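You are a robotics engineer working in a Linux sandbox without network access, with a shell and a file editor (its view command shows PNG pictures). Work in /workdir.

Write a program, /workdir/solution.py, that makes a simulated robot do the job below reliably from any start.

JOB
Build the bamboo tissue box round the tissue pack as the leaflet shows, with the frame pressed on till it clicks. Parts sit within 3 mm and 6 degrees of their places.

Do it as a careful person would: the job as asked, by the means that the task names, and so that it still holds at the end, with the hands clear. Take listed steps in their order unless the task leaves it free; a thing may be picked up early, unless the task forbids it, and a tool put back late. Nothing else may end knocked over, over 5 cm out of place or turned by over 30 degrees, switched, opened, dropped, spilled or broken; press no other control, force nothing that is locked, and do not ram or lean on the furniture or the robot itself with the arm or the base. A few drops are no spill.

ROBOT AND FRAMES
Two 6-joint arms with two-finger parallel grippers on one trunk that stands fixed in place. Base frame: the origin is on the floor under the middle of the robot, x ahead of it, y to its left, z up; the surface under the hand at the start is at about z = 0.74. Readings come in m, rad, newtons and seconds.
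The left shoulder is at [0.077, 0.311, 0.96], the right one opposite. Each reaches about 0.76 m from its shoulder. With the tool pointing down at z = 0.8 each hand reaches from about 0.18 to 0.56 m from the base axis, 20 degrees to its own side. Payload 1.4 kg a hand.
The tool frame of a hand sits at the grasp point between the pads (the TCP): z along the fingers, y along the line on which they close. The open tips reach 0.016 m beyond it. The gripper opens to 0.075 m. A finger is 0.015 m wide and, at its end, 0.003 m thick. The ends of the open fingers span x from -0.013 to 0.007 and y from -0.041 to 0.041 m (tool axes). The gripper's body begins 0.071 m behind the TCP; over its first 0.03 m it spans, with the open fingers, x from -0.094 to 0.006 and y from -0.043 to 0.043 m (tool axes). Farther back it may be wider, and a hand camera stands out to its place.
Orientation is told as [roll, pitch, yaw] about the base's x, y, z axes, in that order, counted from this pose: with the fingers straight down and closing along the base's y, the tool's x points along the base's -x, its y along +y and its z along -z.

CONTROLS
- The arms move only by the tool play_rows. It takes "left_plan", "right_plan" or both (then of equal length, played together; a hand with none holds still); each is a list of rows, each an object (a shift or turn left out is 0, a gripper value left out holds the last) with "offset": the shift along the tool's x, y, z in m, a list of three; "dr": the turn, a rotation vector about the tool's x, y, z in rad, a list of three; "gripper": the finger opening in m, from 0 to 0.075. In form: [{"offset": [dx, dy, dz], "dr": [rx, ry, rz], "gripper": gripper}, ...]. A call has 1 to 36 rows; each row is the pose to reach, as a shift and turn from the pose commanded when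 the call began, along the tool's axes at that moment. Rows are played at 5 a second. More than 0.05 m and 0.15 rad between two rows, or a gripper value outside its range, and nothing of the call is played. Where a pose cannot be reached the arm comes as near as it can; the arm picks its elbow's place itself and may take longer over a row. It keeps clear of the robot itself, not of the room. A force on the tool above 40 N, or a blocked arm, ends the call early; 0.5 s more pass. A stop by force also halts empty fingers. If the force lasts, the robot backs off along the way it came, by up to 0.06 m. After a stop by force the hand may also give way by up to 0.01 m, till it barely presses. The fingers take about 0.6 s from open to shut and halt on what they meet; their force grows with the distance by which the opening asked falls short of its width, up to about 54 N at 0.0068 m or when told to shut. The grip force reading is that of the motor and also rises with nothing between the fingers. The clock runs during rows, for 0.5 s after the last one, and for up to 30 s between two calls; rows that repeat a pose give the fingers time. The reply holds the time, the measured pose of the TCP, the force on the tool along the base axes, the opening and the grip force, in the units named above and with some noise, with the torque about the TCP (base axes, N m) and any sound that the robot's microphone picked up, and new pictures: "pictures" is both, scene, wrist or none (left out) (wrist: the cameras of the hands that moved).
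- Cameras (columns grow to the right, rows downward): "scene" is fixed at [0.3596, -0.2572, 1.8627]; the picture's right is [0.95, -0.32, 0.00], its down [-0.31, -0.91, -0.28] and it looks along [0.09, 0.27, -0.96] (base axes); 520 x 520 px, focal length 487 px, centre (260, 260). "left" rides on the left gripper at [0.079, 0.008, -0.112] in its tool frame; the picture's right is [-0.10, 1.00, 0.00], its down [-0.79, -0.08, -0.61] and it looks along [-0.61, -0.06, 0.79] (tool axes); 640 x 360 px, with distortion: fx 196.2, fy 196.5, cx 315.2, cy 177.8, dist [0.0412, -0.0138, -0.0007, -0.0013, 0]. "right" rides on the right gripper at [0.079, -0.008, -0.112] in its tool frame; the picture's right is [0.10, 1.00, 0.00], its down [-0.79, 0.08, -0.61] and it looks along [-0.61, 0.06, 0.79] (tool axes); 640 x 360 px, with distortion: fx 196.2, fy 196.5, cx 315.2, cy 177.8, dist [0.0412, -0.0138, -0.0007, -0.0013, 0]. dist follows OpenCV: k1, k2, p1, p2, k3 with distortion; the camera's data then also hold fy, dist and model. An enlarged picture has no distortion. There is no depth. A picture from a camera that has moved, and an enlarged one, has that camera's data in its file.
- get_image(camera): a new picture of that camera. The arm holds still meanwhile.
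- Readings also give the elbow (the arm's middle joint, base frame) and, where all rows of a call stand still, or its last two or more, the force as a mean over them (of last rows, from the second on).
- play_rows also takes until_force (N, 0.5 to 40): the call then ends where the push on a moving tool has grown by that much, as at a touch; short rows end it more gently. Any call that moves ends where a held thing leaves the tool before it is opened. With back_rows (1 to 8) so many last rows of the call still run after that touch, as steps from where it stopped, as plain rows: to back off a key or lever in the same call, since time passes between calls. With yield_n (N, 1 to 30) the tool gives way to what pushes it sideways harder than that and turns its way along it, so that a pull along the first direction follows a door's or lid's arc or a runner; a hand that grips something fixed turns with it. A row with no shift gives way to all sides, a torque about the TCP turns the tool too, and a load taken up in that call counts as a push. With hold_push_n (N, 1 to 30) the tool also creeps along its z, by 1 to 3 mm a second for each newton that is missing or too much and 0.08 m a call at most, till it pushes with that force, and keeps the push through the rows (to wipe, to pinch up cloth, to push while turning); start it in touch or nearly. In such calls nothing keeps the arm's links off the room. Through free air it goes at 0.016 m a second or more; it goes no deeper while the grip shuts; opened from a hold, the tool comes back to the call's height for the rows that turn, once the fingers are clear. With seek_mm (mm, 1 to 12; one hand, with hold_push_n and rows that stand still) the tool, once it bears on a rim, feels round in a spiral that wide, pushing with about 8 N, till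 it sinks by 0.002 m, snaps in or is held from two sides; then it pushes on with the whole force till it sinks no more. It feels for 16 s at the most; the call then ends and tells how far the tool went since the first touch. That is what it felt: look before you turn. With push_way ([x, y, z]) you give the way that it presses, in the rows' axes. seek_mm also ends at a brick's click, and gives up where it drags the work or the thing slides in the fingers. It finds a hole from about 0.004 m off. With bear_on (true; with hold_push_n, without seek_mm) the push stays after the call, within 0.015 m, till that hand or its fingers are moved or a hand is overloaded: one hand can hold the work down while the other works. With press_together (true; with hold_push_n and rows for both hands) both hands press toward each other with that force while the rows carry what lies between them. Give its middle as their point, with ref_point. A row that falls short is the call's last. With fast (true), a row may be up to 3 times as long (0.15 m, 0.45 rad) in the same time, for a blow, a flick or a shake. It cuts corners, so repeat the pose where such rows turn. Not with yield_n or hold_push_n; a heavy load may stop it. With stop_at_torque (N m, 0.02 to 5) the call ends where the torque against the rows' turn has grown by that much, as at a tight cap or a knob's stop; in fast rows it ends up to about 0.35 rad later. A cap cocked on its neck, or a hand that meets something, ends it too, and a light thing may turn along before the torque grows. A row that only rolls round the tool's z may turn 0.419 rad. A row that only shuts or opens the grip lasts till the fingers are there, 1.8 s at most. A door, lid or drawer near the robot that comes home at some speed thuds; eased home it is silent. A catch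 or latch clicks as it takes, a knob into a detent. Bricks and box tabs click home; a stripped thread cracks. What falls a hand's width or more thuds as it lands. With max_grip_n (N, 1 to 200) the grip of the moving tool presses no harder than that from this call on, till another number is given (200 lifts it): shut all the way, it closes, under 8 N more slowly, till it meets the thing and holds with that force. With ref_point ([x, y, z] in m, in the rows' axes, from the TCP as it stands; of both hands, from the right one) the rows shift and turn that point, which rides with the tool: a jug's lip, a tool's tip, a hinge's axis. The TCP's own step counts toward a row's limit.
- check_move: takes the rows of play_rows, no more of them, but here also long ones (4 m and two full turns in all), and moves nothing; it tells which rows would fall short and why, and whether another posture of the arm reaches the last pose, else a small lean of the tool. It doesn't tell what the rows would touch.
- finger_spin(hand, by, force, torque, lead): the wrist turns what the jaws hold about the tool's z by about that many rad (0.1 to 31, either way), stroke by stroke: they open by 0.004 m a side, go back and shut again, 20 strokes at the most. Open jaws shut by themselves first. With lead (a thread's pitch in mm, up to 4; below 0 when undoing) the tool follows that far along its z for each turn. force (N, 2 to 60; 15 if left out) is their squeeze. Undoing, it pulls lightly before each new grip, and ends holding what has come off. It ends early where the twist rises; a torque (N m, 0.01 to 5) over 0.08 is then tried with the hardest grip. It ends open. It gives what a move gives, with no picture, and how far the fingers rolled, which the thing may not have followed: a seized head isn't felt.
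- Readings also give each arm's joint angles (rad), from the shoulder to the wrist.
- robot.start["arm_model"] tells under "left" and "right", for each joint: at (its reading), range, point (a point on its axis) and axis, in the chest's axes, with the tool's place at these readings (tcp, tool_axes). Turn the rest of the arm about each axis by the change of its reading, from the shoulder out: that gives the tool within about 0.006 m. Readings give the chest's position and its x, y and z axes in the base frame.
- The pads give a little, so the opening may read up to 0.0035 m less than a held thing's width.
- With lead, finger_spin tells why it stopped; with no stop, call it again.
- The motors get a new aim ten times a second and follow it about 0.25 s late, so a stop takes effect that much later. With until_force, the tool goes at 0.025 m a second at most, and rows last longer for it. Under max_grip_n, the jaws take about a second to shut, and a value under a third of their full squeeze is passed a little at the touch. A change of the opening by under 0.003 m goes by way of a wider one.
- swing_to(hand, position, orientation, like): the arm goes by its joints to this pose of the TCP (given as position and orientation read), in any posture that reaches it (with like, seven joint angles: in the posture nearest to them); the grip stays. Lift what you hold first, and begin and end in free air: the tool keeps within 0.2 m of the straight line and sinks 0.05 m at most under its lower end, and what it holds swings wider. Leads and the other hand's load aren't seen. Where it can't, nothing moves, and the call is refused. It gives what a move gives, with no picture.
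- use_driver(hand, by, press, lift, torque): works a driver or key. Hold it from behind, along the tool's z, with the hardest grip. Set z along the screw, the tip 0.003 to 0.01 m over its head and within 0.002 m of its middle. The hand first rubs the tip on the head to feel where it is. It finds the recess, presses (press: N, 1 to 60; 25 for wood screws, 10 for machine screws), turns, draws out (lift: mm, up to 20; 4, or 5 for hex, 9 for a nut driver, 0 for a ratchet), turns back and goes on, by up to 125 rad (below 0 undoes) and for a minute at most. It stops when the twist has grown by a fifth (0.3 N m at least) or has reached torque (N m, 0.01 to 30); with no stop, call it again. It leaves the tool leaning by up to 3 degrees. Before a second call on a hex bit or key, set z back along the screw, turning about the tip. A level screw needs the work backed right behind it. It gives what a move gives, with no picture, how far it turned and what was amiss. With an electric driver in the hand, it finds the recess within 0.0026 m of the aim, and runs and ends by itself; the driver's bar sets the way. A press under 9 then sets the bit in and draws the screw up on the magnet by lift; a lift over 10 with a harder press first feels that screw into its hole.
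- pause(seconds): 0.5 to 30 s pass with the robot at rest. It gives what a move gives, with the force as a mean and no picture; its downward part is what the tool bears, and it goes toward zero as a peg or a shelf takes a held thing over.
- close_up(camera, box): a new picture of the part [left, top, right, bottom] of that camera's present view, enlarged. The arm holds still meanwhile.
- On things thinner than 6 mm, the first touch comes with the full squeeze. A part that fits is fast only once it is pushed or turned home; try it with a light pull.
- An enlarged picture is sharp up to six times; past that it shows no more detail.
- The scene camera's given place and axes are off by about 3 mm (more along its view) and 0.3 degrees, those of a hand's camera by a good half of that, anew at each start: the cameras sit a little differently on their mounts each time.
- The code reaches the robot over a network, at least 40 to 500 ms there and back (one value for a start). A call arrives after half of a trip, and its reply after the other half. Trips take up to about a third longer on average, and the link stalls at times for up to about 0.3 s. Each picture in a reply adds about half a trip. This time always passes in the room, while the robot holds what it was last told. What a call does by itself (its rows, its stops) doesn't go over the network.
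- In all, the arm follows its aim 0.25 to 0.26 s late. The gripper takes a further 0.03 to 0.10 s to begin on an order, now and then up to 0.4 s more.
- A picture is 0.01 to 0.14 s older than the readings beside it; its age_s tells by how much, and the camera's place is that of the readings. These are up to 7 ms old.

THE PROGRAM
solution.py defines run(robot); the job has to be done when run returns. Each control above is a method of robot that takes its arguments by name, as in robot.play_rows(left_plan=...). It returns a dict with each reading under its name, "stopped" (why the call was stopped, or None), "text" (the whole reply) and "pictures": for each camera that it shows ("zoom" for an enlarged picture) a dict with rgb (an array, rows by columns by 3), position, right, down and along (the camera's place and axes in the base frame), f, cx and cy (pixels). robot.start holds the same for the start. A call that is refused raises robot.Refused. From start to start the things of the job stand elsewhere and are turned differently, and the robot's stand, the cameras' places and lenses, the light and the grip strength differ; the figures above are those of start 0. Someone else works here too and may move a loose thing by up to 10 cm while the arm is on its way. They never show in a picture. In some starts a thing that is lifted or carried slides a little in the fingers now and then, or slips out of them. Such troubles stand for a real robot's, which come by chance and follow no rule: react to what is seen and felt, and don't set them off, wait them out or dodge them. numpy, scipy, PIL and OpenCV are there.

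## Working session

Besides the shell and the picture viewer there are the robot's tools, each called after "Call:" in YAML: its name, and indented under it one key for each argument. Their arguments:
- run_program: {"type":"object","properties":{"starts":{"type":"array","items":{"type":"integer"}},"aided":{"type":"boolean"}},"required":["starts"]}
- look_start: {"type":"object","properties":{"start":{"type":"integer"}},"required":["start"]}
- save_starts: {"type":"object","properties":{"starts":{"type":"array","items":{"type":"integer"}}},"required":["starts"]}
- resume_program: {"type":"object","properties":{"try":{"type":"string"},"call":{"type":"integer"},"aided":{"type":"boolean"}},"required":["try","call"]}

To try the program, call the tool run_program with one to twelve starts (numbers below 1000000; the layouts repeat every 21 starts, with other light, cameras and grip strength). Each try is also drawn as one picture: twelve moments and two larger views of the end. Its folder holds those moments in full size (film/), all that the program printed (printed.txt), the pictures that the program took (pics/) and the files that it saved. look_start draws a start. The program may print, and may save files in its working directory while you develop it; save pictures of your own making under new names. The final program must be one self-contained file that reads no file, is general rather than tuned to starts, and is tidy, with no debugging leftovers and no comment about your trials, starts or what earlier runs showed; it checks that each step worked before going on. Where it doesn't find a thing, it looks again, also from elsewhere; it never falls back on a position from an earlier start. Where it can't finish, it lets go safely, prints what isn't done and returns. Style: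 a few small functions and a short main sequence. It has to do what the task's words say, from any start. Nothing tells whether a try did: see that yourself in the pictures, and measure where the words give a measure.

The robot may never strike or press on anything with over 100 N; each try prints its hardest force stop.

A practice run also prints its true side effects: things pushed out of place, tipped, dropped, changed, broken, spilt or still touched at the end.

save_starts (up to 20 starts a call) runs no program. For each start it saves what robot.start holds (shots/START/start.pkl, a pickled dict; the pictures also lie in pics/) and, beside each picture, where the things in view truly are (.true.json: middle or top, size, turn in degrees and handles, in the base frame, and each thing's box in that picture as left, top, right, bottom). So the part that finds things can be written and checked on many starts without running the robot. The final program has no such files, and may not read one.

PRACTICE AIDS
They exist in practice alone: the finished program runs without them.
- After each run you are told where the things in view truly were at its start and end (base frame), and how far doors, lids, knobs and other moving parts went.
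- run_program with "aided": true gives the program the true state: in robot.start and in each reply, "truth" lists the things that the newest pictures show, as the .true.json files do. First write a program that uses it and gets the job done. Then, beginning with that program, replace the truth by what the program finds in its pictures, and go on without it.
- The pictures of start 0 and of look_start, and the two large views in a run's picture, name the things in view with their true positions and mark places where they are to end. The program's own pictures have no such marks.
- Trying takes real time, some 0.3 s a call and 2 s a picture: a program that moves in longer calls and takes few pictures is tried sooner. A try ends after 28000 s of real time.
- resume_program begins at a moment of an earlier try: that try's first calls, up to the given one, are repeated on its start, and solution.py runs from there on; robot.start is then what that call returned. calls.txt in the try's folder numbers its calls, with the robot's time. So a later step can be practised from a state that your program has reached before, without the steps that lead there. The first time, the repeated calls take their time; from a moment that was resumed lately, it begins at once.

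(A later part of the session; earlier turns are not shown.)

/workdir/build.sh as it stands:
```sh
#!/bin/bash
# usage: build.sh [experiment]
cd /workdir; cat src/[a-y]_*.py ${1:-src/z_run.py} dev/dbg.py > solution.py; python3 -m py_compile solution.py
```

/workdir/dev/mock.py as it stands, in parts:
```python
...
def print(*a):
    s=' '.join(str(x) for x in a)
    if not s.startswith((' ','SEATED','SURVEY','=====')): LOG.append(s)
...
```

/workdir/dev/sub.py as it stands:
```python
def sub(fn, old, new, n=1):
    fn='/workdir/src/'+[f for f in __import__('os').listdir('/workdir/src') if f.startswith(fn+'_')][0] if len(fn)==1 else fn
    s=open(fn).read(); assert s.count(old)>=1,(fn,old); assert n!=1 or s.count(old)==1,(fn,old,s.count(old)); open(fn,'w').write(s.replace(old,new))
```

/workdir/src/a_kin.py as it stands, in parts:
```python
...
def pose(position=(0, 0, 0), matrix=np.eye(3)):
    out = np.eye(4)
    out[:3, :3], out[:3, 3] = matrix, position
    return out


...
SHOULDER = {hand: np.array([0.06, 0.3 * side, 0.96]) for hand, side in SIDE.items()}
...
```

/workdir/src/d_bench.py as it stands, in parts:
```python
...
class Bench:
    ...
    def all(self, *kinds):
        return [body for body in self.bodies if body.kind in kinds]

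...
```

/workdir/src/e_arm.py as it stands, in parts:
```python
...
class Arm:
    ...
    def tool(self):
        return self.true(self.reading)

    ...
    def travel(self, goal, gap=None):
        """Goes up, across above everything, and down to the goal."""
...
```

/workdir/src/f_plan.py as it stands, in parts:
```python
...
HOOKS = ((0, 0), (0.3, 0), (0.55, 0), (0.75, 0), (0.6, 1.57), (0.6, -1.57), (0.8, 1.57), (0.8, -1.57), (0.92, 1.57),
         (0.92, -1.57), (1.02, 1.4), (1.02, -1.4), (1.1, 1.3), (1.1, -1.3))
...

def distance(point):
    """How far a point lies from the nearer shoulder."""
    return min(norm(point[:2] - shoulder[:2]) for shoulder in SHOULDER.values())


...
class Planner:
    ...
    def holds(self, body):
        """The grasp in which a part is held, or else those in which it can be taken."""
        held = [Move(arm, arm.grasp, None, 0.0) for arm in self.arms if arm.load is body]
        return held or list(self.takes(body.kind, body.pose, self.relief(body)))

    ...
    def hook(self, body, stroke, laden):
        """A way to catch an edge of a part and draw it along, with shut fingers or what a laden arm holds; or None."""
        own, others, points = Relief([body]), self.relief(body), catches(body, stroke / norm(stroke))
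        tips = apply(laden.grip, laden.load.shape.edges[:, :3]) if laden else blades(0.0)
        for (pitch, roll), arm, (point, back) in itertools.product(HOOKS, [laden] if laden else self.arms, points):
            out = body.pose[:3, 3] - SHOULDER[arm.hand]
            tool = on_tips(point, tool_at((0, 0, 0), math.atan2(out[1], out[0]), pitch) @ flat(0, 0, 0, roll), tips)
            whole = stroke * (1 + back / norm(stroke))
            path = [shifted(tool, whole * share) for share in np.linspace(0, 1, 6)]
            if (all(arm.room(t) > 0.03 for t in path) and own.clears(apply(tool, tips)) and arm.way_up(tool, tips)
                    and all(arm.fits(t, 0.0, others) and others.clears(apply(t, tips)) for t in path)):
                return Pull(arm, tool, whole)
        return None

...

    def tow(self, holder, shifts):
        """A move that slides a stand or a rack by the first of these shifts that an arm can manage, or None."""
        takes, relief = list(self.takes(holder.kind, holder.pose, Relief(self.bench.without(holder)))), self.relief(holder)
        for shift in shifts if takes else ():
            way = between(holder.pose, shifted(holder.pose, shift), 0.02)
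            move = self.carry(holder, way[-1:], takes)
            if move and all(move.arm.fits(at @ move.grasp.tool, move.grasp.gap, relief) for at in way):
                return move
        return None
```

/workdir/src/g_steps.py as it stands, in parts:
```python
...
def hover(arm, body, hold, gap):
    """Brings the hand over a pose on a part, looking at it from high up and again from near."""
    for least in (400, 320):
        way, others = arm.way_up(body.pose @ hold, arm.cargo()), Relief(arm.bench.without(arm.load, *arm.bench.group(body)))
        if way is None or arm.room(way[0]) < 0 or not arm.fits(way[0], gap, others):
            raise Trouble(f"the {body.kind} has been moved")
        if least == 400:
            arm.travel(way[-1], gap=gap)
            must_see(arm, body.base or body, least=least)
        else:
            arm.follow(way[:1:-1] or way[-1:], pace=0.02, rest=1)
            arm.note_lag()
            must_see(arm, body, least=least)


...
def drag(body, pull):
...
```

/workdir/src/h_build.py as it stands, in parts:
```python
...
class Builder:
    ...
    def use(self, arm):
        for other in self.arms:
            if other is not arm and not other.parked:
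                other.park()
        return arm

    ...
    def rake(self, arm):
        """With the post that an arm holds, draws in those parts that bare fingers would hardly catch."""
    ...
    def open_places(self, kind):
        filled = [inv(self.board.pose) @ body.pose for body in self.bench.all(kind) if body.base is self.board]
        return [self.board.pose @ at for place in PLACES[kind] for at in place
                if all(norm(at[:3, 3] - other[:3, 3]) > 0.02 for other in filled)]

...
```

```bash
cd /workdir && cat src/h_build.py src/z_run.py
```

```text
# ---------------------------------------------------------------- the leaflet's steps

# For each kind of part, in the leaflet's order: its places on the board, each with the poses that fill it.
PLACES = {
    "pack": [[flat(0, 0, 0.016, k * math.pi) for k in (0, 1)]],
    "post": [[flat(x / 1000, y / 1000, 0.016, k * math.pi / 2)] for k, (x, y) in enumerate(CORNERS)],
    "plate": [[flat(0, 0, 0.066, k * math.pi) for k in (0, 1)]],
    "short": [[flat(x, 0, 0.016, k * math.pi / 2) for k in (1, 3)] for x in (-0.064, 0.064)],
    "long": [[flat(0, y, 0.016, k * math.pi) for k in (0, 1)] for y in (-0.049, 0.049)],
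    "frame": [[flat(0, 0, 0.091, k * math.pi) for k in (0, 1)]],
    "lid": [[flat(0, 0, 0.097, k * math.pi) for k in (0, 1)]],
}
RAILS = ((0, 0.0495), (0, -0.0495), (0.0645, 0), (-0.0645, 0))
LOOKOUTS = ((0.4, 0.2, -0.4), (0.4, 0.36, 0.3), (0.36, 0.05, -0.8))
EASY = 0.7


class Builder:
    def __init__(self, robot):
        self.robot, self.bench, self.overhead = robot, Bench(), Overhead(robot)
        self.arms = [Arm(robot, self.bench, hand) for hand in SIDE]
        self.planner = Planner(self.bench, self.arms)
        self.homes = {}

    @property
    def board(self):
        return self.bench.all("board")[0]

    @property
    def loads(self):
        return [arm.load for arm in self.arms if arm.load]

    def use(self, arm):
        for other in self.arms:
            if other is not arm and not other.parked:
                other.park()
        return arm

    def cameras(self):
        """The cameras in the order in which they are tried, each once the arms are placed for it."""
        for place in ("back", "aside"):
            for arm in self.arms:
                arm.park(place)
            yield self.overhead
        for arm, (x, y, yaw) in itertools.product([arm for arm in self.arms if not arm.load], LOOKOUTS):
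            self.calibrate(arm)
            side = SIDE[arm.hand]
            self.use(arm).travel(arm.within_reach(tool_at((x, y * side, 0.99), yaw * side, 0.75)))
            yield arm

    def take_stock(self):
        missing = [kind for kind in LOOSE if not any(body.base or body in self.loads for body in self.bench.all(kind))]
        for camera in self.cameras():
            missing = self.bench.survey(camera, missing)
            print("SURVEY missing", missing)  # DEBUG
            if not missing:
                return
        unknown = [kind for kind in missing if not self.bench.all(kind)]
        if unknown:
            raise Trouble("not found: " + ", ".join(unknown))

    def calibrate(self, arm):
        if len(arm.shots) < 3:
            self.use(arm).calibrate()

    def find_kit(self):
        if not self.bench.bodies:
            self.take_stock()
        for arm in self.arms:
            self.calibrate(arm)

    def put_aside(self, move):
        body = self.use(move.arm).load
        if body.kind in HOLDERS:
            seat(move.arm, move.place, self.bench.all(HOLDERS[body.kind])[0])
        else:
            set_down(move.arm, move.place)

    def take(self, body, move):
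        if self.use(move.arm).load is not body:
            pick(body, move)

    def draw_near(self, body):
        """Drags a part that is out of reach, or tows its holder."""
        move = self.planner.tow(body.base, self.planner.nearer(body)) if body.base else self.planner.pull(body)
        if move is None:
            raise Trouble(f"the {body.kind} is out of reach")
        self.use(move.arm)
        if body.base:
            print("TOW", move.arm.hand, mm(gap_between(move.place, body.base.pose)))  # DEBUG
            self.homes.setdefault(body.base, body.base.pose)
            tow(body.base, move)
        else:
            print("PULL", move.arm.hand, move.stroke * 1000, round(math.acos(min(1, -move.tool[2, 2])), 2))  # DEBUG
            drag(body, move)

    def rake(self, arm):
        """With the post that an arm holds, draws in those parts that bare fingers would hardly catch."""
        for body in self.bench.all("plate", "frame", "lid"):
            if distance(body.pose[:3, 3]) > 0.68 and not self.planner.holds(body):
                bare = self.planner.pull(body)
                pull = None if bare and -bare.tool[2, 2] > math.cos(0.85) else self.planner.pull(body, arm)
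                print("RAKE", body.kind, *[m and (m.stroke * 1000, round(math.acos(min(1, -m.tool[2, 2])), 2)) for m in (bare, pull)])  # DEBUG
                if pull:
                    drag(body, pull)

    def fetch(self, body, places):
        """Gets a part into a hand, held so that it can go to one of the places."""
        for _ in range(12):
            takes = self.planner.holds(body)
            move = self.planner.carry(body, places(), takes)
            if move and body in self.loads:
                return move
            staged = None if move and move.cost < EASY else self.planner.stage(body, places(), 0.5 * move.cost if move else 2 * EASY, takes)
            print("PLAN", body.kind, *[m and (m.arm.hand, round(float(m.cost), 2), m.grasp.tool[:3, 3] * 1000, round(math.acos(min(1, -m.grasp.tool[2, 2])), 2)) for m in (move, staged)])  # DEBUG
            if staged or move:
                self.take(body, staged or move)
                if staged:
                    self.put_aside(staged)
            elif takes and takes[0].cost < EASY:
                break
            else:
                self.draw_near(body)
        raise Trouble(f"no grasp brings the {body.kind} to its place")

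    def clear_site(self):
        self.planner.choose_site()
        for body in self.bench.all("pack", "plate", "frame", "lid"):
            if body in self.loads or self.planner.on_site(body):
                places = [self.planner.site @ at for at in PLACES[body.kind][0]]
                move = self.planner.stage(body, places, EASY, self.planner.holds(body))
                if move is None:
                    raise Trouble(f"no spot is free for the {body.kind}")
                print("CLEAR", body.kind, move.place[:2, 3])  # DEBUG
                self.take(body, move)
                self.put_aside(move)

    def lay_board(self):
        if self.board not in self.loads:
            self.clear_site()
        self.put_aside(self.fetch(self.board, lambda: [turned(self.planner.site, k) for k in (0, 2)]))

    def open_places(self, kind):
        filled = [inv(self.board.pose) @ body.pose for body in self.bench.all(kind) if body.base is self.board]
        return [self.board.pose @ at for place in PLACES[kind] for at in place
                if all(norm(at[:3, 3] - other[:3, 3]) > 0.02 for other in filled)]

    def ease(self, body):
        move = self.planner.carry(body, self.open_places(body.kind), self.planner.holds(body))
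        return -math.inf if body in self.loads or not body.base else move.cost if move else math.inf

    def fit(self, kind):
        """Fits all parts of a kind, the easiest first."""
        while self.open_places(kind):
            print("=====", kind)  # DEBUG
            body = min((body for body in self.bench.all(kind) if body.base is not self.board), key=self.ease)
            move = self.fetch(body, lambda: self.open_places(kind))
            if kind == "post":
                self.rake(self.use(move.arm))
            move.arm.heard = ""
            seat(self.use(move.arm), move.place, self.board)

    def click_frame(self):
        """Presses on the frame's rails in turn unless it has been heard to click."""
        frame = self.bench.all("frame")[0]
        place = min(PLACES["frame"][0], key=lambda at: norm(gap_between(self.board.pose @ at, frame.pose)))
        for x, y in RAILS + ((None, None),):
            if any(sound in arm.heard for arm in self.arms for sound in ("snap", "click")):
                break
            if x is None:
                print("The frame has been pressed all round, but no click was heard.")
                break
            holds = [on_tips(np.array([x, y, 0.012]), tool_at((0, 0, 0), k * math.pi / 2)) for k in range(4)]
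            arm, hold = max(itertools.product(self.arms, holds), key=lambda pair: pair[0].room(frame.pose @ pair[1]))
            print("PRESS", x, y)  # DEBUG
            press(self.use(arm), frame, hold)
        frame.pose = self.board.pose @ place

    def put_back_holders(self):
        for holder, home in self.homes.items():
            shift = home[:3, 3] - holder.pose[:3, 3]
            if norm(shift) > 0.02:
                move = self.planner.tow(holder, (shift * share for share in (1, 0.9, 0.8, 0.7, 0.6)))
                if move is None:
                    raise Trouble(f"the {holder.kind} cannot be pushed back")
                print("TOW back", move.arm.hand, mm(gap_between(move.place, holder.pose)))  # DEBUG
                self.use(move.arm)
                tow(holder, move)

    def attempt(self, step, *arguments):
        """Does a step; after trouble it takes stock and tries again."""
        troubles = []
        while len(troubles) < 7 and not any(troubles.count(trouble) > 3 for trouble in troubles):
            try:
                if troubles:
                    self.take_stock()
                return step(*arguments)
            except (Trouble, self.robot.Refused) as trouble:
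                print("TROUBLE", trouble)  # DEBUG
                troubles.append(str(trouble))
        raise Trouble(troubles[-1])

    def withdraw(self):
        """Puts down what is still in a hand and takes both hands clear."""
        for body in self.loads:
            takes = self.planner.holds(body)
            move = next(filter(None, (self.planner.carry(body, [spot], takes) for spot in self.planner.spots(body))), None)
            if move:
                self.put_aside(move)
            else:
                let_go(takes[0].arm)
        self.use(None)


def run(robot):
    builder = Builder(robot)
    steps = {"find the kit": (builder.find_kit,), "lay the floor board": (builder.lay_board,),
             "set the tissue pack": (builder.fit, "pack"), "plug in the posts": (builder.fit, "post"),
             "lay the press plate": (builder.fit, "plate"), "slide in the short panels": (builder.fit, "short"),
             "slide in the long panels": (builder.fit, "long"), "set the frame": (builder.fit, "frame"),
             "press the frame home": (builder.click_frame,), "set the lid": (builder.fit, "lid")}
    try:
        for name in list(steps):
            builder.attempt(*steps[name])
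            del steps[name]
    except Trouble as trouble:
        print(f"Stopped, as {trouble}. Not done: {', '.join(steps)}.")
    for step in (builder.withdraw, builder.put_back_holders, builder.withdraw):
        try:
            builder.attempt(step)
        except Trouble as trouble:
            print(f"Not tidied up, as {trouble}.")
```

```bash
cd /workdir && cat src/c_vision.py
```

```text
# ---------------------------------------------------------------- pictures


def ramp(value, low, high):
    return np.clip((value - low) / (high - low), 0, 1)


def sample(image, pixels):
    grid = np.ascontiguousarray(pixels.reshape(-1, pixels.shape[-2], 2), np.float32)
    out = cv2.remap(image, grid, None, cv2.INTER_LINEAR, borderMode=cv2.BORDER_REPLICATE)
    return out.reshape(pixels.shape[:-1] + image.shape[2:])


def shades(colours, pixels):
    """Samples of a picture's colours; what lies beyond the bare table may have any of them."""
    out = sample(colours, pixels)
    return np.concatenate([out, np.maximum(out[..., GREEN, None], 0.6)], axis=-1)


def table_colour(rgb):
    pixels = rgb[::4, ::4].reshape(-1, 3).astype(float)
    green = (pixels[:, 1] > 1.1 * pixels[:, 0]) & (pixels[:, 1] > 1.07 * pixels[:, 2]) & (pixels[:, 1] > 30)
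    return np.median(pixels[green], axis=0) if green.mean() > 0.03 else np.array([95.0, 116.0, 96.0])


class View:
    """A picture with its camera, and how much each pixel looks like table, wood, white or gripper."""

    def __init__(self, picture, camera=None):
        self.rgb, self.f, self.centre = picture["rgb"], picture["f"], np.array([picture["cx"], picture["cy"]]) - 0.5
        self.camera = camera_pose(picture) if camera is None else camera
        self.size = np.array(self.rgb.shape[1::-1])
        self.smooth = cv2.GaussianBlur(self.rgb.astype(np.float32), (0, 0), 0.7)
        self.tint = np.log((self.smooth + 3) / (table_colour(self.rgb) + 3)).astype(np.float32)
        red, green, blue = self.tint.transpose(2, 0, 1)
        wood = ramp(red - blue, 0.14, 0.3)
        table = ramp(green - (red + blue) / 2, -0.13, -0.07) * (1 - wood)
        white = (1 - wood) * ramp(blue, 0.1, 0.35) * (1 - table * ramp(blue, 0.6, 0.4))
        self.colours = np.dstack([table * (1 - white), wood, white, (1 - wood) * (1 - table) * (1 - white)]).astype(np.float32)

    def project(self, points):
        local = (points - self.camera[:3, 3]) @ self.camera[:3, :3]
        return self.centre + self.f * local[..., :2] / np.maximum(local[..., 2:], 1e-3)

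    def rays(self, pixels):
        return np.c_[(pixels - self.centre) / self.f, np.ones(len(pixels))] @ self.camera[:3, :3].T

    def slopes(self, points):
        """Pixels moved per metre moved, for each point."""
        local = (points - self.camera[:3, 3]) @ self.camera[:3, :3]
        axes = self.camera[:3, :3].T
        return self.f * (axes[:2] - local[:, :2, None] / local[:, 2:, None] * axes[2]) / local[:, 2:, None]

    def inside(self, pixels, border=3):
        return ((pixels > border) & (pixels < self.size - 1 - border)).all(axis=-1)


def camera_pose(picture):
    axes = np.c_[picture["right"], picture["down"], picture["along"]]
    return pose(picture["position"], Rotation.from_matrix(axes).as_matrix())


def cast(origin, rays, bodies):
    """How far along each ray the first body lies, and that body's colour."""
    ground = origin + rays * (TABLE - origin[2]) / np.minimum(rays[:, 2:], -1e-6)
    nearest, colour = np.full(len(rays), np.inf), np.where((np.abs(ground[:, :2] - (0.47, 0)) < (0.28, 0.55)).all(axis=1), GREEN, BEYOND)
    for body in bodies:
        start, ways = apply(inv(body.pose), origin), rays @ body.pose[:3, :3]
        for planes in body.shape.solids:
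            speed = ways @ planes[:, :3].T + 1e-12
            reach = -(planes[:, :3] @ start + planes[:, 3] + 0.0001) / speed
            enter = np.where(speed < 0, reach, -np.inf).max(axis=1)
            hit = (enter < np.where(speed > 0, reach, np.inf).min(axis=1)) & (enter > 0) & (enter < nearest)
            nearest[hit], colour[hit] = enter[hit], body.shape.colour
    return nearest, colour


class Outline:
    """The points on the bodies' edges that a camera should see, with the colour due on either side."""

    def __init__(self, view, bodies):
        eye = view.camera[:3, 3]
        rows = []
        for index, body in enumerate(bodies):
            edges = body.shape.edges
            towards = apply(inv(body.pose), eye) - edges[:, :3]
            towards /= norm(towards, axis=1)[:, None]
            one, other = (towards * edges[:, 6:9]).sum(axis=1), (towards * edges[:, 9:12]).sum(axis=1)
            edges = edges[np.where(edges[:, 13] > 0, one * other < 0, np.maximum(one, other) > 0.02)]
            rows.append(np.c_[apply(body.pose, edges[:, :3]), edges[:, 3:6] @ body.pose[:3, :3].T, edges[:, 12],
                              np.full(len(edges), index)])
        rows = np.vstack(rows)
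        rows = rows[((rows[:, :3] - eye) @ view.camera[:3, 2] > 0.03) & view.inside(view.project(rows[:, :3]))]
        sight = rows[:, :3] - eye
        rows = rows[cast(eye, sight, bodies)[0] > 1 - 0.002 / norm(sight, axis=1)]
        pixels = view.project(rows[:, :3])
        along = np.einsum("nij,nj->ni", view.slopes(rows[:, :3]), rows[:, 3:6]) * rows[:, 6:7]
        spacing = norm(along, axis=1) + 1e-9
        along /= spacing[:, None]
        normals = along[:, ::-1] * (-1, 1)
        sides = np.stack([cast(eye, view.rays(pixels + s * normals), bodies)[1] for s in (-2.5, 2.5)], axis=1)
        own = np.array([body.shape.colour for body in bodies])[rows[:, 7].astype(int)]
        bare = np.isin(sides, (GREEN, BEYOND)).sum(axis=1)
        keep = np.where(own == GREY, bare == 1, (sides != GREY).all(axis=1) & (bare < 2))
        self.points, self.owner, self.sides = rows[keep, :3], rows[keep, 7].astype(int), sides[keep]
        self.along, self.normals = along[keep], normals[keep]
        faint = (self.sides[:, 0] == self.sides[:, 1]) | (self.sides == BEYOND).any(axis=1)
        self.weights = np.minimum(spacing[keep] / 6, 1) * np.where(faint, 0.6, 1)


def edge_candidates(view, outline, pixels, reach):
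    """Offsets of the picture's edges across each outline point, and how well each of them fits it."""
    steps = np.arange(-reach - 3, reach + 4)
    lines = pixels[:, None] + steps[:, None] * outline.normals[:, None]
    profile = sum(sample(view.smooth, lines + shift * outline.along[:, None]) for shift in (-1.5, 0, 1.5)) / 3
    change = norm(profile[:, 2:] - profile[:, :-2], axis=2)
    before, peak, after = change[:, 1:-3], change[:, 2:-2], change[:, 3:-1]
    offsets = steps[3:-3] + np.clip((after - before) / (2 * (2 * peak - before - after) + 1e-6), -0.5, 0.5)
    strength = ramp(peak / (profile[:, 3:-3].sum(axis=2) / 3 + 20), 0.035, 0.14) * (peak >= before) * (peak > after)
    colours, rows = shades(view.colours, lines), np.arange(len(pixels))
    low, high = colours[rows, :, outline.sides[:, 0]], colours[rows, :, outline.sides[:, 1]]
    match = np.maximum(low[:, :-6], low[:, 1:-5]) * np.maximum(high[:, 6:], high[:, 5:-1])
    return offsets, strength * (0.08 + 0.92 * match) * view.inside(pixels)[:, None]


class Freedom:
    """A way in which some bodies may lie off their assumed place: a spread of shifts and turns about a frame."""

    def __init__(self, bodies, frame, spread):
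        spread = np.asarray(spread, float)
        self.bodies, self.frame = bodies, frame
        self.spread = spread if spread.ndim == 2 else np.diag(spread)[:, spread > 0]

    def motion(self, amount):
        twist = self.spread @ amount
        return self.frame @ pose(twist[:3], rot(twist[3:])) @ inv(self.frame)

    def rates(self, points):
        axes = self.frame[:3, :3]
        turns = np.cross((axes @ self.spread[3:]).T, (points - self.frame[:3, 3])[:, None])
        return axes @ self.spread[:3] + turns.transpose(0, 2, 1)


class Fit:
    """Moves bodies within their freedoms till their edges lie on those of the picture."""

    def __init__(self, view, bodies, freedoms):
        self.view, self.bodies, self.freedoms = view, bodies, freedoms
        self.cuts = np.cumsum([0] + [f.spread.shape[1] for f in freedoms])
        self.amount, self.score = np.zeros(self.cuts[-1]), 0.0
        self.information = np.eye(len(self.amount))
        self.look_from(self.amount)
        if len(self.outline.points) > 8:
            trials = [self.refine(start, scales) for start, scales in self.starts()]
            best = max(trials, key=lambda trial: trial[1])[0]
            self.look_from(best)
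            if len(self.outline.points) > 8:
                self.amount, self.score = self.refine(best, (1.5, 1, 0.8, 0.7, 0.7))

    def motions(self, amount=None):
        amount = self.amount if amount is None else amount
        return [f.motion(amount[a:b]) for f, a, b in zip(self.freedoms, self.cuts, self.cuts[1:])]

    def moved(self, amount):
        """The whole motion of each body; freedoms that are listed later act first."""
        out = [np.eye(4) for _ in self.bodies]
        for freedom, motion in zip(self.freedoms, self.motions(amount)):
            out = [t @ motion if body in freedom.bodies else t for t, body in zip(out, self.bodies)]
        return np.array(out)

    def pose_of(self, body):
        return self.moved(self.amount)[self.bodies.index(body)] @ body.pose

    def look_from(self, amount):
        moved = self.moved(amount)
        line = self.outline = Outline(self.view, [Body(b.kind, t @ b.pose, shape=b.shape) for t, b in zip(moved, self.bodies)])
        back = inv(moved)[line.owner]
        self.rest = np.einsum("nij,nj->ni", back[:, :3, :3], line.points) + back[:, :3, 3]
        rates = [f.rates(self.rest) * np.array([b in f.bodies for b in self.bodies])[line.owner, None, None]
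                 for f in self.freedoms]
        self.rates = self.view.slopes(line.points) @ np.concatenate(rates, axis=2)
        self.found = np.zeros(len(line.points))

    def pixels(self, amount):
        moved = self.moved(amount)[self.outline.owner]
        return self.view.project(np.einsum("nij,nj->ni", moved[:, :3, :3], self.rest) + moved[:, :3, 3])

    def starts(self):
        """Guesses to refine: the assumed place and, if that is vague, the places where the colours agree best."""
        line = self.outline
        vague = np.percentile(norm(np.einsum("ni,nik->nk", line.normals, self.rates), axis=1), 75)
        out = [(self.amount, (3, 2, 1.5, 1))]
        border = np.flatnonzero(line.sides[:, 0] != line.sides[:, 1])
        if vague < 2 or len(border) < 10:
            return out
        border = border[::max(1, len(border) // 200)]
        random, pixels = np.random.default_rng(0), self.pixels(self.amount)[border]
        guesses, step = np.zeros((1, len(self.amount))), 1.3 * (np.abs(self.rates[border]).max(axis=(0, 1)) > vague / 4)
        for blur in (vague / 3, vague / 6, vague / 12):
            colours = cv2.GaussianBlur(self.view.colours, (0, 0), max(1.0, blur))
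            guesses = guesses[random.integers(len(guesses), size=1500)] + step * random.normal(size=(1500, len(self.amount)))
            moved = pixels + np.einsum("nik,gk->gni", self.rates[border], guesses)
            apart = max(2.0, blur) * line.normals[border]
            change = shades(colours, moved + apart) - shades(colours, moved - apart)
            rows = np.arange(len(border))
            agree = (change[:, rows, line.sides[border, 1]] - change[:, rows, line.sides[border, 0]]) @ line.weights[border]
            order = np.argsort(0.3 * (guesses ** 2).sum(axis=1) - agree)
            guesses, step = guesses[order[:25]], step / 3.5
        return out + [(guess, (4, 3, 2, 1.5, 1)) for guess in guesses[[0, 4, 12]]]

    def refine(self, amount, scales):
        line = self.outline
        rates = np.einsum("ni,nik->nk", line.normals, self.rates)
        for scale in scales:
            offsets, fits = edge_candidates(self.view, line, self.pixels(amount), int(2.5 * scale) + 1)
            start = amount
            for _ in range(4):
                near = fits * np.exp(-0.5 * ((offsets - (rates @ (amount - start))[:, None]) / scale) ** 2)
                total = near.sum(axis=1)
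                weights = line.weights * total / (total + 0.15) / max(scale, 1) ** 2
                wanted = (near * offsets).sum(axis=1) / (total + 1e-9)
                self.information = (rates.T * weights) @ rates + np.eye(len(amount))
                amount = start + np.linalg.solve(self.information, rates.T @ (weights * wanted) - start)
        self.found = np.minimum(2 * (fits * np.exp(-0.5 * ((offsets - (rates @ (amount - start))[:, None]) / 1.2) ** 2)).max(axis=1), 1)
        return amount, line.weights @ self.found - 0.5 * amount @ amount

    def seen(self, *bodies):
        """How much of these bodies' edges is in view."""
        return self.outline.weights[np.isin(self.outline.owner, [self.bodies.index(b) for b in bodies])].sum()

    def support(self, *bodies):
        """The share of these bodies' edges in view that was found."""
        mine = np.isin(self.outline.owner, [self.bodies.index(b) for b in bodies])
        return self.outline.weights[mine] @ self.found[mine] / (self.seen(*bodies) + 2)
```

```bash
cd /workdir && cat src/d_bench.py; cat dev/dbg.py; cat dev/sum.sh
```

```text
# ---------------------------------------------------------------- what lies where on the table

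NEAR_CORNER, FAR_CORNER = np.array([0.1, -0.76]), np.array([0.96, 0.76])
CELL = 0.002
GRID = tuple(((FAR_CORNER - NEAR_CORNER) / CELL).round().astype(int))
SLACK = {"post": (0.3, 0.3, 0, 5, 5, 25), "short": (1.5, 0.5, 0, 20, 0, 5), "long": (1, 0.5, 0, 20, 0, 5)}
FALLEN = (5, 5, 5, 60, 60, 80)
LOOSE = ("frame", "lid", "stand", "rack", "board", "plate", "pack")


class Trouble(Exception):
    """A step did not go as planned."""


def cells(points):
    return np.clip(((points[..., :2] - NEAR_CORNER) / CELL).round().astype(int), 0, np.array(GRID) - 1)


def paint(image, indices, value):
    cv2.fillConvexPoly(image, cv2.convexHull(indices[:, ::-1].astype(np.int32)), value)


def grown(image, width):
    size = 2 * round(width / CELL) + 1
    return cv2.dilate(image, cv2.getStructuringElement(cv2.MORPH_ELLIPSE, (size, size)))


def slack(body):
    """How far a body may lie from where it was last seen: shifts and turns along its own axes."""
    return np.array(FALLEN if body.fallen else SLACK.get(body.kind, (1.2, 1.2, 0, 0, 0, 12))) / 1000


def levelled(at, height=TABLE):
    return flat(*at[:2, 3], height, yaw_of(at))


def as_packed(kind, at):
    """A thing as it comes with the kit, with the parts that stand in it."""
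    body = Body(kind, at)
    if kind == "stand":
        return [body] + [Body("post", at @ flat(x / 1000, 0, 0.018), body) for x in STAND_PLACES]
    if kind == "rack":
        kinds = ("short", "short", "long", "long")
        return [body] + [Body(k, at @ flat(0, y / 1000, 0.006), body) for k, y in zip(kinds, RACK_PLACES)]
    return [body]


def moved_to(group, at):
    motion = at @ inv(group[0].pose)
    return [Body(body.kind, motion @ body.pose) for body in group]


def shadow(view, points):
    """Where the camera sees these points against the table."""
    eye = view.camera[:3, 3]
    return eye + (points - eye) * (TABLE - eye[2]) / (points[:, 2:] - eye[2])


def plan_view(view):
    """The picture's colours, laid out on the table's grid."""
    spots = np.dstack([*(np.indices(GRID) * CELL + NEAR_CORNER[:, None, None]), np.full(GRID, TABLE)])
    pixels = view.project(spots)
    return sample(view.colours, pixels) * view.inside(pixels, 0)[..., None].astype(np.float32)


def likely_poses(view, colours, group, count=3):
    """The poses at which the group's silhouette best matches the plan view."""
    start, half = group[0].pose, 80
    contrast = np.maximum(colours[..., WOOD], colours[..., WHITE] * (len(group) > 1)) - colours[..., GREEN]
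    if group[0].shape.colour == WHITE:
        contrast = colours[..., WHITE] - colours[..., GREEN]
    found = []
    for yaw in np.arange(-12, 12) * math.pi / 24:
        at = pose(start[:3, 3], rot(Z * yaw) @ start[:3, :3])
        inner = np.zeros((2 * half + 1,) * 2, np.float32)
        for body in moved_to(group, at):
            for solid in body.solids():
                paint(inner, ((shadow(view, solid) - at[:3, 3])[:, :2] / CELL).round() + half, 1)
        rim = grown(inner, 0.008) - inner
        score = cv2.filter2D(contrast, -1, inner / inner.sum() - rim / rim.sum(), borderType=cv2.BORDER_CONSTANT)
        for _ in range(count):
            cell = np.array(np.unravel_index(score.argmax(), GRID))
            found.append((score.max(), pose((*(cell * CELL + NEAR_CORNER), at[2, 3]), at[:3, :3])))
            cv2.circle(score, (int(cell[1]), int(cell[0])), 25, -9, -1)
    best = []
    for score, at in sorted(found, key=lambda pair: -pair[0]):
        if score > 0.6 and len(best) < count and all(norm(at[:3, 3] - other[:3, 3]) > 0.04 for other in best):
            best.append(at)
    return best


def box_round(pixels, size, least, aspect=1.0):
    """A part of a picture that holds these pixels, to be enlarged."""
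    low, high = np.clip(pixels.min(axis=0), 0, size), np.clip(pixels.max(axis=0), 0, size)
    extent = np.minimum(max(least, *((high - low) * (1, aspect))) / np.array([1, aspect]), size)
    corner = np.clip((low + high - extent) / 2, 0, size - extent)
    return [int(v) for v in (*corner, *(corner + extent))]


def fit_group(view, group, others, shift, turn):
    """Fits a thing and what stands in it to a picture; gives the share of its edges found, and its parts' poses."""
    middle = pose(group[0].pose[:3, 3])
    scale = Freedom(group, middle, np.r_[0.006 * (middle - view.camera)[:3, 3], 0, 0, 0][:, None])
    whole = Freedom(group, middle, (shift, shift, 0, 0, 0, turn))
    fit = Fit(view, group + others, [scale, whole] + [Freedom([body], body.pose, slack(body)) for body in group[1:]])
    return fit.support(*group), [inv(fit.motions()[0]) @ fit.pose_of(body) for body in group]


class Relief:
    """The heights of some bodies over the table's grid, with a narrow and with a wide margin round them."""

    def __init__(self, bodies):
        heights = np.full(GRID, TABLE, np.float32)
        for solid in sorted((solid for body in bodies for solid in body.solids()), key=lambda s: s[:, 2].max()):
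            paint(heights, cells(solid), float(solid[:, 2].max()))
        self.narrow, self.wide = grown(heights, 0.002), grown(heights, 0.008) + 0.005

    def clears(self, points, wide=False):
        rows, columns = cells(points).T
        return bool((points[:, 2] > (self.wide if wide else self.narrow)[rows, columns]).all())


class Overhead:
    """The fixed camera."""

    def __init__(self, robot):
        self.robot, self.view = robot, None

    def overview(self):
        self.view = View(self.robot.get_image(camera="scene")["pictures"]["scene"])
        return self.view

    def picture(self, points):
        pixels = self.view.project(points)
        box = box_round(np.vstack([pixels - 8, pixels + 8]), self.view.size, 88)
        return View(self.robot.close_up(camera="scene", box=box)["pictures"]["zoom"])


class Bench:
    """The things on the table, as last seen."""

    def __init__(self):
        self.bodies = []

    def all(self, *kinds):
        return [body for body in self.bodies if body.kind in kinds]

    def group(self, body):
        return [body] + [other for other in self.bodies if other.base is body]

    def without(self, *bodies):
        return [body for body in self.bodies if body not in bodies]

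    def shift(self, body, at):
        motion = at @ inv(body.pose)
        for member in self.group(body):
            member.pose = motion @ member.pose

    def drop(self, body):
        """Takes a part to have fallen straight down on what lies under it."""
        rows, columns = cells(body.points()).T
        below = Relief(self.without(body)).narrow[rows.min():rows.max() + 1, columns.min():columns.max() + 1]
        body.pose, body.base, body.fallen = levelled(body.pose, np.median(below[below < body.pose[2, 3] + 0.002])), None, True

    def search(self, camera, view, colours, group):
        """Looks for a group all over the table; gives the close-up in which it was found, or None."""
        others, known, kind, trials = self.without(*group), group[0] in self.bodies, group[0].kind, []
        quarters, halves = (0, 1) if kind in ("rack", "board") else (0,), (0, 2) if kind == "rack" and not known else (0,)
        for at in likely_poses(view, colours, moved_to(group, levelled(group[0].pose))):
            trials += [fit_group(view, moved_to(group, turned(at, k)), others, 0.006, 0.08) for k in quarters]
            if max(support for support, _ in trials) > 0.8:
                break
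        for _, (at, *_) in sorted(trials, key=lambda trial: -trial[0])[:2]:
            near = camera.picture(np.vstack([body.points() for body in moved_to(group, at)]))
            fits = [fit_group(near, moved_to(group, turned(at, k)), others, 0.003, 0.04) for k in halves]
            support, poses = max(fits, key=lambda trial: trial[0])
            print("search", kind, np.round([t[0] for t in trials], 2), np.round([t[0] for t in fits], 2))  # DEBUG
            if support > 0.68:
                for body, at in zip(group, [guessed.pose for guessed in moved_to(group, poses[0])] if known else poses):
                    body.pose = at
                return near
        return None

    def survey(self, camera, kinds):
        """Finds those of these things that are not yet known or have been moved; gives the kinds still missing."""
        view = camera.overview()
        colours, sought, missing = plan_view(view), [], []
        blank_out(view, colours, [body for body in self.bodies if (body.base or body).kind not in kinds and body.pose[2, 3] < TABLE + 0.02])
        for kind in kinds:
            known = self.all(kind)
            if not known:
                sought.append(as_packed(kind, flat(0.5, 0, TABLE)))
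            else:
                group = self.group(known[0])
                support, poses = fit_group(view, group, self.without(*group), 0.003, 0.03)
                print("still", kind, round(support, 2), mm(gap_between(poses[0], group[0].pose)))  # DEBUG
                if support > 0.75 and norm(gap_between(poses[0], group[0].pose)[:3]) < 0.005:
                    blank_out(view, colours, group)
                else:
                    sought.append(group)
        for group in sought:
            near = self.search(camera, view, colours, group)
            if near is None:
                missing.append(group[0].kind)
                continue
            blank_out(view, colours, group)
            if group[0] not in self.bodies:
                self.bodies += group
                for post in [body for body in group if body.kind == "post"]:
                    post.pose = find_grooves(near, post, self.without(post))
        return missing


def blank_out(view, colours, bodies):
    for body in bodies:
        for solid in body.solids():
            paint(colours, cells(shadow(view, solid)), (0, 0, 0, 1))


def find_grooves(view, post, others):
    """Of the four ways in which a post can stand, the one that the picture shows."""
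    scores = []
    for quarter in range(4):
        guess = Body("post", turned(post.pose, quarter))
        fit = Fit(view, [guess] + others, [Freedom([guess], guess.pose, slack(guess))])
        scores.append((fit.support(guess), fit.pose_of(guess)))
    print("grooves", np.round([s[0] for s in scores], 2))  # DEBUG
    return max(scores, key=lambda pair: pair[0])[1]

import pickle, time, builtins, traceback
from PIL import Image
np.set_printoptions(precision=2,suppress=True,linewidth=200)
OUT=open('out.txt','w'); NLOOK=[0]; DUMP=True; T0=time.time()
def print(*a): builtins.print(*a,file=OUT,flush=True)
def drawfit(fit,s=1.5):
    im=cv2.resize(fit.view.rgb,None,fx=s,fy=s,interpolation=cv2.INTER_CUBIC)
    if len(fit.rest)==0: return im
    for p in fit.pixels(fit.amount*0): cv2.circle(im,tuple(((p+.5)*s-.5).round().astype(int)),0,(255,255,0),-1)
    for p,f in zip(fit.pixels(fit.amount),fit.found):
        cv2.circle(im,tuple((((p+.5)*s-.5)*16).round().astype(int)),14,(0,0,255) if f>.5 else (255,0,0),-1,cv2.LINE_AA,4)
    return im
def mm(t): return np.r_[t[:3]*1000,np.degrees(t[3:])].round(1)
def record(arm,fit,focus):
    NLOOK[0]+=1; Image.fromarray(drawfit(fit)).save(f'look{NLOOK[0]:03d}.jpg',quality=88)
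    if DUMP: pickle.dump(dict(rgb=fit.view.rgb,f=fit.view.f,centre=fit.view.centre,camera=fit.view.camera,bodies=[(b.kind,fit.pose_of(b),b is arm.load,b.base.kind if b.base else None) for b in fit.bodies],gap=arm.gap,tool=arm.tool,hand=arm.hand),open(f'look{NLOOK[0]:03d}.pkl','wb'))
    T=arm.tool; back=inv(fit.motions()[0])
    s=f'  look{NLOOK[0]:03d} {arm.hand[0]} tool {mm(gap_between(back@T,T))}'
    for b in focus: s+=f' | {b.kind} {fit.support(b):.2f}/{fit.seen(b):.0f} {mm(gap_between((np.eye(4) if b is arm.load else back)@fit.pose_of(b),b.pose))}'
    if arm.load and getattr(arm.robot,'truth',None):
        c=[t for t in arm.robot.truth if KIND.get(t['name'])==arm.load.kind]
        if c:
            pts=np.vstack(arm.load.shape.corners); mid=(pts.min(0)*(arm.load.kind=='post')+pts.max(0))/2*Z
            t=min(c,key=lambda t:norm(np.array(t['centre'])-arm.load.pose[:3,3]-mid))
            s+=f" || inhand true {(apply(inv(back@T),np.array(t['centre']))*1000).round(1)} est {(apply(inv(T)@fit.pose_of(arm.load),mid)*1000).round(1)} tilt {t['tilt']}"
    print(s)
KIND={'floor board':'board','grooved post':'post','short panel':'short','long panel':'long','tissue pack':'pack','press plate':'plate','slotted lid':'lid','box frame':'frame','post stand':'stand','panel rack':'rack'}
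class Rec:
    def __init__(s, robot): s.r=robot; s.start=robot.start; s.Refused=robot.Refused; s.n=0; s.truth=None
    def __getattr__(s, name):
        def f(**k):
            s.n+=1; r=getattr(s.r,name)(**k)
            if 'truth' in r: s.truth=r['truth']
            if name=='get_image': Image.fromarray(r['pictures']['scene']['rgb']).save(f'scene{s.n}.png') if 'scene' in r['pictures'] else 0; pickle.dump(r['pictures'],open(f'scene{s.n}.pkl','wb'))
            if name=='get_image' and s.truth and s.n>30: print('TRUTH',' '.join(f"{KIND[t['name']]}{np.array(t['centre'])*1000//1}y{t['yaw']}t{t['tilt']}".replace('.','') for t in s.truth if t['name'] in KIND))
            if name=='pause' and 'heard' in r['text']: print(r['text'])
            if name in('play_rows','swing_to'):
                h=k.get('hand') or ('left' if 'left_plan' in k else 'right')
                ex=[l for l in r['text'].split('\n') if not l.startswith(('left_','right_','time','chest','left joints','right joints'))]
                print(f"    #{s.n} t{r['time']} {name[:5]} {h[0]} n{len(k.get(h+'_plan',[]))}",{a:b for a,b in k.items() if a not in('left_plan','right_plan','hand','position','orientation')} or '',r[h+'_position'],'F',r[h+'_force'],'gap',r[h+'_finger_gap'],r[h+'_gripper_force'],ex or '')
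            return r
        return f
_run=run
def run(robot):
    try: _run(Rec(robot))
    except BaseException: print(traceback.format_exc()); builtins.print(traceback.format_exc()[-600:])
    print('real',round(time.time()-T0),'cpu',round(time.process_time()))
#!/bin/bash
# short log of a run dir
grep -E "=====|down|SEATED|heard|TROUBLE|PULL|PLAN|TOW|CLEAR|PRESS|SHIFTED|SURVEY|Stopped|Not tidied|Error|stopped in|Traceback" $1/out.txt | sed -e 's/  */ /g' -e 's/array(\[[^]]*\]), //g' -e 's/"stopped in row \([0-9]*\) ([a-z ]*): the force on the tool changed[^"]*"/STOP\1/' | cut -c1-${2:-150} | awk '/^ down/{printf "%s/%s ",$2,$4;next}/^=====/{printf "\n%s: ",$2;next}/^SEATED/{$1="";$2="";printf "S%s ",$0;next}/^PLAN/{$1="";$2="";printf "%s ",$0;next}{printf "«%s» ",$0}END{print ""}'
```

```bash
cd /workdir && cat dev/mock.py; ls runs | tail -40
```

```text
# kinematic dry run of the whole sequence (no vision, no physics)
__name__='x'
exec(open('dev/t_plan.py').read())
exec(compile(open('src/z_run.py').read(),'z_run','exec'))
import builtins,traceback
def mm(t): return np.r_[t[:3]*1000,np.degrees(t[3:])].round(0)
LOG=[]
def print(*a):
    s=' '.join(str(x) for x in a)
    if not s.startswith((' ','SEATED','SURVEY','=====')): LOG.append(s)
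class Mock:
    class Refused(Exception): pass
    def __init__(s,i):
        s.start=pickle.load(open(f'shots/{i}/start.pkl','rb')); s.T={h:read_pose(s.start,h) for h in SIDE}; s.g={h:.075 for h in SIDE}; s.t=0; s.width=0; s.lowest=9
    def reply(s):
        r={'stopped':None,'text':'heard: snap'}
        for h in SIDE:
            r[h+'_position']=s.T[h][:3,3]; r[h+'_orientation']=Rotation.from_matrix(s.T[h][:3,:3]@DOWN).as_euler('xyz'); r[h+'_finger_gap']=s.g[h]; r[h+'_force']=[0,0,0]
        return r
    def play_rows(s,left_plan=None,right_plan=None,**k):
        h='left' if left_plan else 'right'; rows=left_plan or right_plan; s.t+=.2*len(rows)+.7
        prev=np.eye(4)
        for r in rows:
            T=pose(r['offset'],rot(r['dr'])); g=gap_between(T,prev); assert norm(g[:3])<=.05 and norm(g[3:])<=.15,g; prev=T
            if 'gripper' in r: s.g[h]=r['gripper'] or (s.width if 'max_grip_n' in k else 0)
        s.T[h]=s.T[h]@T
        return s.reply()
    def swing_to(s,hand,position,orientation): s.T[hand]=pose(position,Rotation.from_euler('xyz',orientation).as_matrix()@DOWN); return s.reply()
    def pause(s,seconds): return s.reply()
def look(self,*f,**k): self.shots.append(0); self.robot.t+=2; return True
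Arm.look=look; Arm.find_fingers=lambda s:True
def check_grooves(a,p): pass
_grip=grip
def grip(arm,body,grasp): arm.robot.width=grasp.width-.001; _grip(arm,body,grasp)
def survey(self,camera,kinds):
    if not self.bodies:
        self.bodies=setup(LAYOUT)[0].bodies
        if SEED:
            rng=np.random.default_rng(SEED*100+LAYOUT)
            for k in LOOSE:
                b=self.all(k)[0]; r=Relief(self.without(*self.group(b)))
                for _ in range(20):
                    a=rng.uniform(0,6.3); at=shifted(b.pose,rng.uniform(.03,.1)*np.array([math.cos(a),math.sin(a),0]))@flat(0,0,0,rng.normal()*.2)
                    if free_spot(k,at,r) and at[0,3]<.77: break
                else: continue
                if rng.random()<.35: LOG.append(f'moved {k} {b.pose[:2,3]} -> {at[:2,3]}'); self.shift(b,at)
    return []
Bench.survey=survey
SEED=int(os.environ.get('SEED',0))
PITCH={0:(-2.6,-.9),1:(1.7,.4),2:(0,.4),3:(-2.7,-3.1),4:(-1.7,-2.3),5:(-1.7,-3.9),6:(-1.1,.5),7:(-5.9,-2.4),8:(-.6,.2),9:(-1.4,1.3),11:(-1.6,1.3),12:(2.4,2),13:(-1,-1.2),14:(-2.3,3),15:(-4.4,-1.5),16:(3.7,-1.1),17:(2.4,-.3),18:(2.7,1.4),19:(2.1,-3.3)}
_init=Arm.__init__
def init(self,robot,bench,hand):
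    _init(self,robot,bench,hand); e=np.zeros(18); p=PITCH.get(LAYOUT,(-3,-3))[hand=='right']
    if os.environ.get('PITCH'): p=float(os.environ['PITCH'])
    e[3]=math.radians(p); e[6]=.23*e[3]; self.set_errors(e)
Arm.__init__=init
for LAYOUT in map(int,sys.argv[1:]):
    LOG.clear(); t=time.time(); m=Mock(LAYOUT)
    try: run(m)
    except Exception: LOG.append(traceback.format_exc())
    out=[]
    for l in LOG:
        l=re.sub(r"array\(\[[^\]]*\]\), ",'',l) if (re:=__import__('re')) else l
        l=l.replace("PLAN ","").replace(" None","-").replace("'left', ","L").replace("'right', ","R")
        if re.match(r'\w+ \([LR]0\.[0-4]\d?, [\d.]+\)-$',l): continue
        out.append(l)
    builtins.print(f'## {LAYOUT} robot {m.t:.0f}s cpu {time.time()-t:.0f}s:',' | '.join(out),flush=True)
015_start11
015_start17
015_start18
015_start6
017_start21
017_start23
017_start25
017_start26
017_start28
017_start29
017_start32
017_start33
017_start34
017_start35
017_start36
017_start40
018_start21
018_start23
018_start26
018_start28
018_start33
018_start36
019_start21
019_start43
019_start45
019_start47
019_start48
019_start49
019_start50
019_start51
019_start53
019_start54
019_start55
019_start58
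020_start49
021_start49
022_start28
022_start48
022_start49
022_start7
```

```bash
cd /workdir && pkill -f mock.py; cat > /tmp/ed.py <<'E'
exec(open('dev/sub.py').read())
sub('g','''            arm.travel(way[-1], gap=gap)
''','''            arm.travel(way[-1], gap=None if arm.load else gap)
''')
sub('f','''        for (pitch, roll), arm, (point, back) in itertools.product(HOOKS, [laden] if laden else self.arms, points):
            out = body.pose[:3, 3] - SHOULDER[arm.hand]
''','''        arms = [arm for arm in ([laden] if laden else self.arms) if distance(body.pose[:3, 3], arm.hand) < distance(body.pose[:3, 3]) + 0.08]
        for (pitch, roll), arm, (point, back) in itertools.product(HOOKS, arms, points):
            out = body.pose[:3, 3] - SHOULDER[arm.hand]
''')
sub('f','''def distance(point):
    """How far a point lies from the nearer shoulder."""
    return min(norm(point[:2] - shoulder[:2]) for shoulder in SHOULDER.values())
''','''def distance(point, *hands):
    """How far a point lies from the shoulder of this hand, or else from the nearer one."""
    return min(norm(point[:2] - SHOULDER[hand][:2]) for hand in hands or SHOULDER)
''')
E
python3 /tmp/ed.py; export OMP_NUM_THREADS=1 OPENBLAS_NUM_THREADS=1; (timeout 550 python3 dev/mock.py 7 0 1 > /tmp/m1.txt 2>&1 &  timeout 550 python3 dev/mock.py 15 16 8 > /tmp/m2.txt 2>&1; wait); cat /tmp/m1.txt /tmp/m2.txt
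```

```text
## 7 robot 893s cpu 329s: pack-- | PULL right [-90.797 -24.329   0.   ] 0.75 | pack (R0.61, 0.4)- | RAKE frame (0.8)- | RAKE lid- (0.92) | RAKE frame (0.8)- | RAKE frame (0.8)- | RAKE frame (0.8)- | plate-- | PULL left [-90.797 -24.329   0.   ] 0.8 | plate-- | PULL left [-88.   0.   0.] 0.55 | plate (L0.63, 0.2)- | long-- | TOW right [-45.   0.   0.   0.   0.   0.] | frame-- | PULL right [-90.797 -24.329   0.   ] 0.8 | frame (R0.69, 0.7)- | lid-- | PULL left [-99.   0.   0.] 0.8 | TOW back right [45. -0.  0.  0.  0.  0.]
## 0 robot 763s cpu 151s: pack-- | PULL left [-99.   0.   0.] 1.02 | pack (L1.03, 0.8) (L0.9, 0.95) | RAKE lid (0.92)- | RAKE lid (0.92)- | RAKE lid (0.92)- | RAKE lid (0.92)- | lid-- | PULL right [-47.    -81.406   0.   ] 0.92 | lid (R1.67, 0.8) (R1.67, 0.8)
## 1 robot 878s cpu 52s: board (L0.91, 0.8) (L0.86, 0.8) | pack-- | PULL right [-95.627  25.623   0.   ] 1.02 | pack-- | PULL right [-94.   0.   0.] 0.6 | pack- (R1.09, 0.4) | plate (L1.29, 0.8) (L1.11, 0.8) | lid (L1.14, 0.8) (L1.14, 0.8)
## 15 robot 809s cpu 43s: CLEAR plate [0.42 0.2 ] | pack- (R1.11, 0.95) | RAKE lid (1.1) (0.8) | post- (L0.49, 0.7) | lid (L1.27, 0.8) (L1.27, 0.8)
## 16 robot 792s cpu 38s: RAKE lid (1.1) (0.8) | plate (L0.72, 0.8) (L0.72, 0.8) | long- (R1.37, 0.95) | lid (L1.14, 0.8) (L1.14, 0.8)
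## 8 robot 788s cpu 198s: CLEAR plate [ 0.38 -0.2 ] | board-- | PULL left [-66.468  66.468   0.   ] 0.8 | board (L0.96, 0.8) (L0.9, 0.95) | RAKE lid (0.8)- | RAKE lid (0.8)- | RAKE lid (0.8)- | RAKE lid (0.8)- | long (R0.68, 0.55)- | lid-- | PULL right [-52.326 -52.326   0.   ] 0.8 | lid (R0.67, 0.8)-
```

```bash
cd /workdir && cat > /tmp/ed.py <<'E'
exec(open('dev/sub.py').read())
sub('h','''    def rake(self, arm):
        """With the post that an arm holds, draws in those parts that bare fingers would hardly catch."""
        for body in self.bench.all("plate", "frame", "lid"):
            if distance(body.pose[:3, 3]) > 0.68 and not self.planner.holds(body):
                bare = self.planner.pull(body)
                pull = None if bare and -bare.tool[2, 2] > math.cos(0.85) else self.planner.pull(body, arm)
                print("RAKE", body.kind, *[m and (m.stroke * 1000, round(math.acos(min(1, -m.tool[2, 2])), 2)) for m in (bare, pull)])  # DEBUG
                if pull:
                    drag(body, pull)
''','''    def rake(self, arm, body):
        """Draws a part nearer with the post that an arm holds; tells whether that has brought it near enough."""
        pull = self.planner.pull(body, arm)
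        print("RAKE", body.kind, pull and (pull.stroke * 1000, round(math.acos(min(1, -pull.tool[2, 2])), 2)))  # DEBUG
        if pull:
            drag(body, pull)
        return pull and not self.planner.remote(body)
''')
sub('h','''        while self.open_places(kind):
            print("=====", kind)  # DEBUG
''','''        remote = [body for body in self.bench.all("plate", "frame", "lid") if kind == "post" and self.planner.remote(body)]
        while self.open_places(kind):
            print("=====", kind)  # DEBUG
''')
sub('h','''            if kind == "post":
                self.rake(self.use(move.arm))
''','''            remote = [part for part in remote if not self.rake(self.use(move.arm), part)]
''')
sub('f','''    def tow(self, holder, shifts):''','''    def remote(self, body):
        """Whether a part lies so far off that bare fingers would hardly catch it."""
        if distance(body.pose[:3, 3]) < 0.68 or self.holds(body):
            return False
        pull = self.pull(body)
        return pull is None or -pull.tool[2, 2] < math.cos(0.85)

    def tow(self, holder, shifts):''')
E
python3 /tmp/ed.py; sed -i 's/PULL|PLAN/PULL|RAKE|PLAN/' dev/sum.sh; ./build.sh; export OMP_NUM_THREADS=1 OPENBLAS_NUM_THREADS=1; (timeout 550 python3 dev/mock.py 7  > /tmp/m1.txt 2>&1 &  timeout 550 python3 dev/mock.py 15 16 > /tmp/m2.txt 2>&1; wait); cat /tmp/m1.txt /tmp/m2.txt
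```

```text
## 7 robot 893s cpu 170s: pack-- | PULL right [-90.797 -24.329   0.   ] 0.75 | pack (R0.61, 0.4)- | RAKE lid (0.92) | plate-- | PULL left [-90.797 -24.329   0.   ] 0.8 | plate-- | PULL left [-88.   0.   0.] 0.55 | plate (L0.63, 0.2)- | long-- | TOW right [-45.   0.   0.   0.   0.   0.] | frame-- | PULL right [-90.797 -24.329   0.   ] 0.8 | frame (R0.69, 0.7)- | lid-- | PULL left [-99.   0.   0.] 0.8 | TOW back right [45. -0.  0.  0.  0.  0.]
## 15 robot 809s cpu 57s: CLEAR plate [0.42 0.2 ] | pack- (R1.11, 0.95) | RAKE lid (0.8) | post- (L0.49, 0.7) | lid (L1.27, 0.8) (L1.27, 0.8)
## 16 robot 792s cpu 37s: RAKE lid (0.8) | plate (L0.72, 0.8) (L0.72, 0.8) | long- (R1.37, 0.95) | lid (L1.14, 0.8) (L1.14, 0.8)
```

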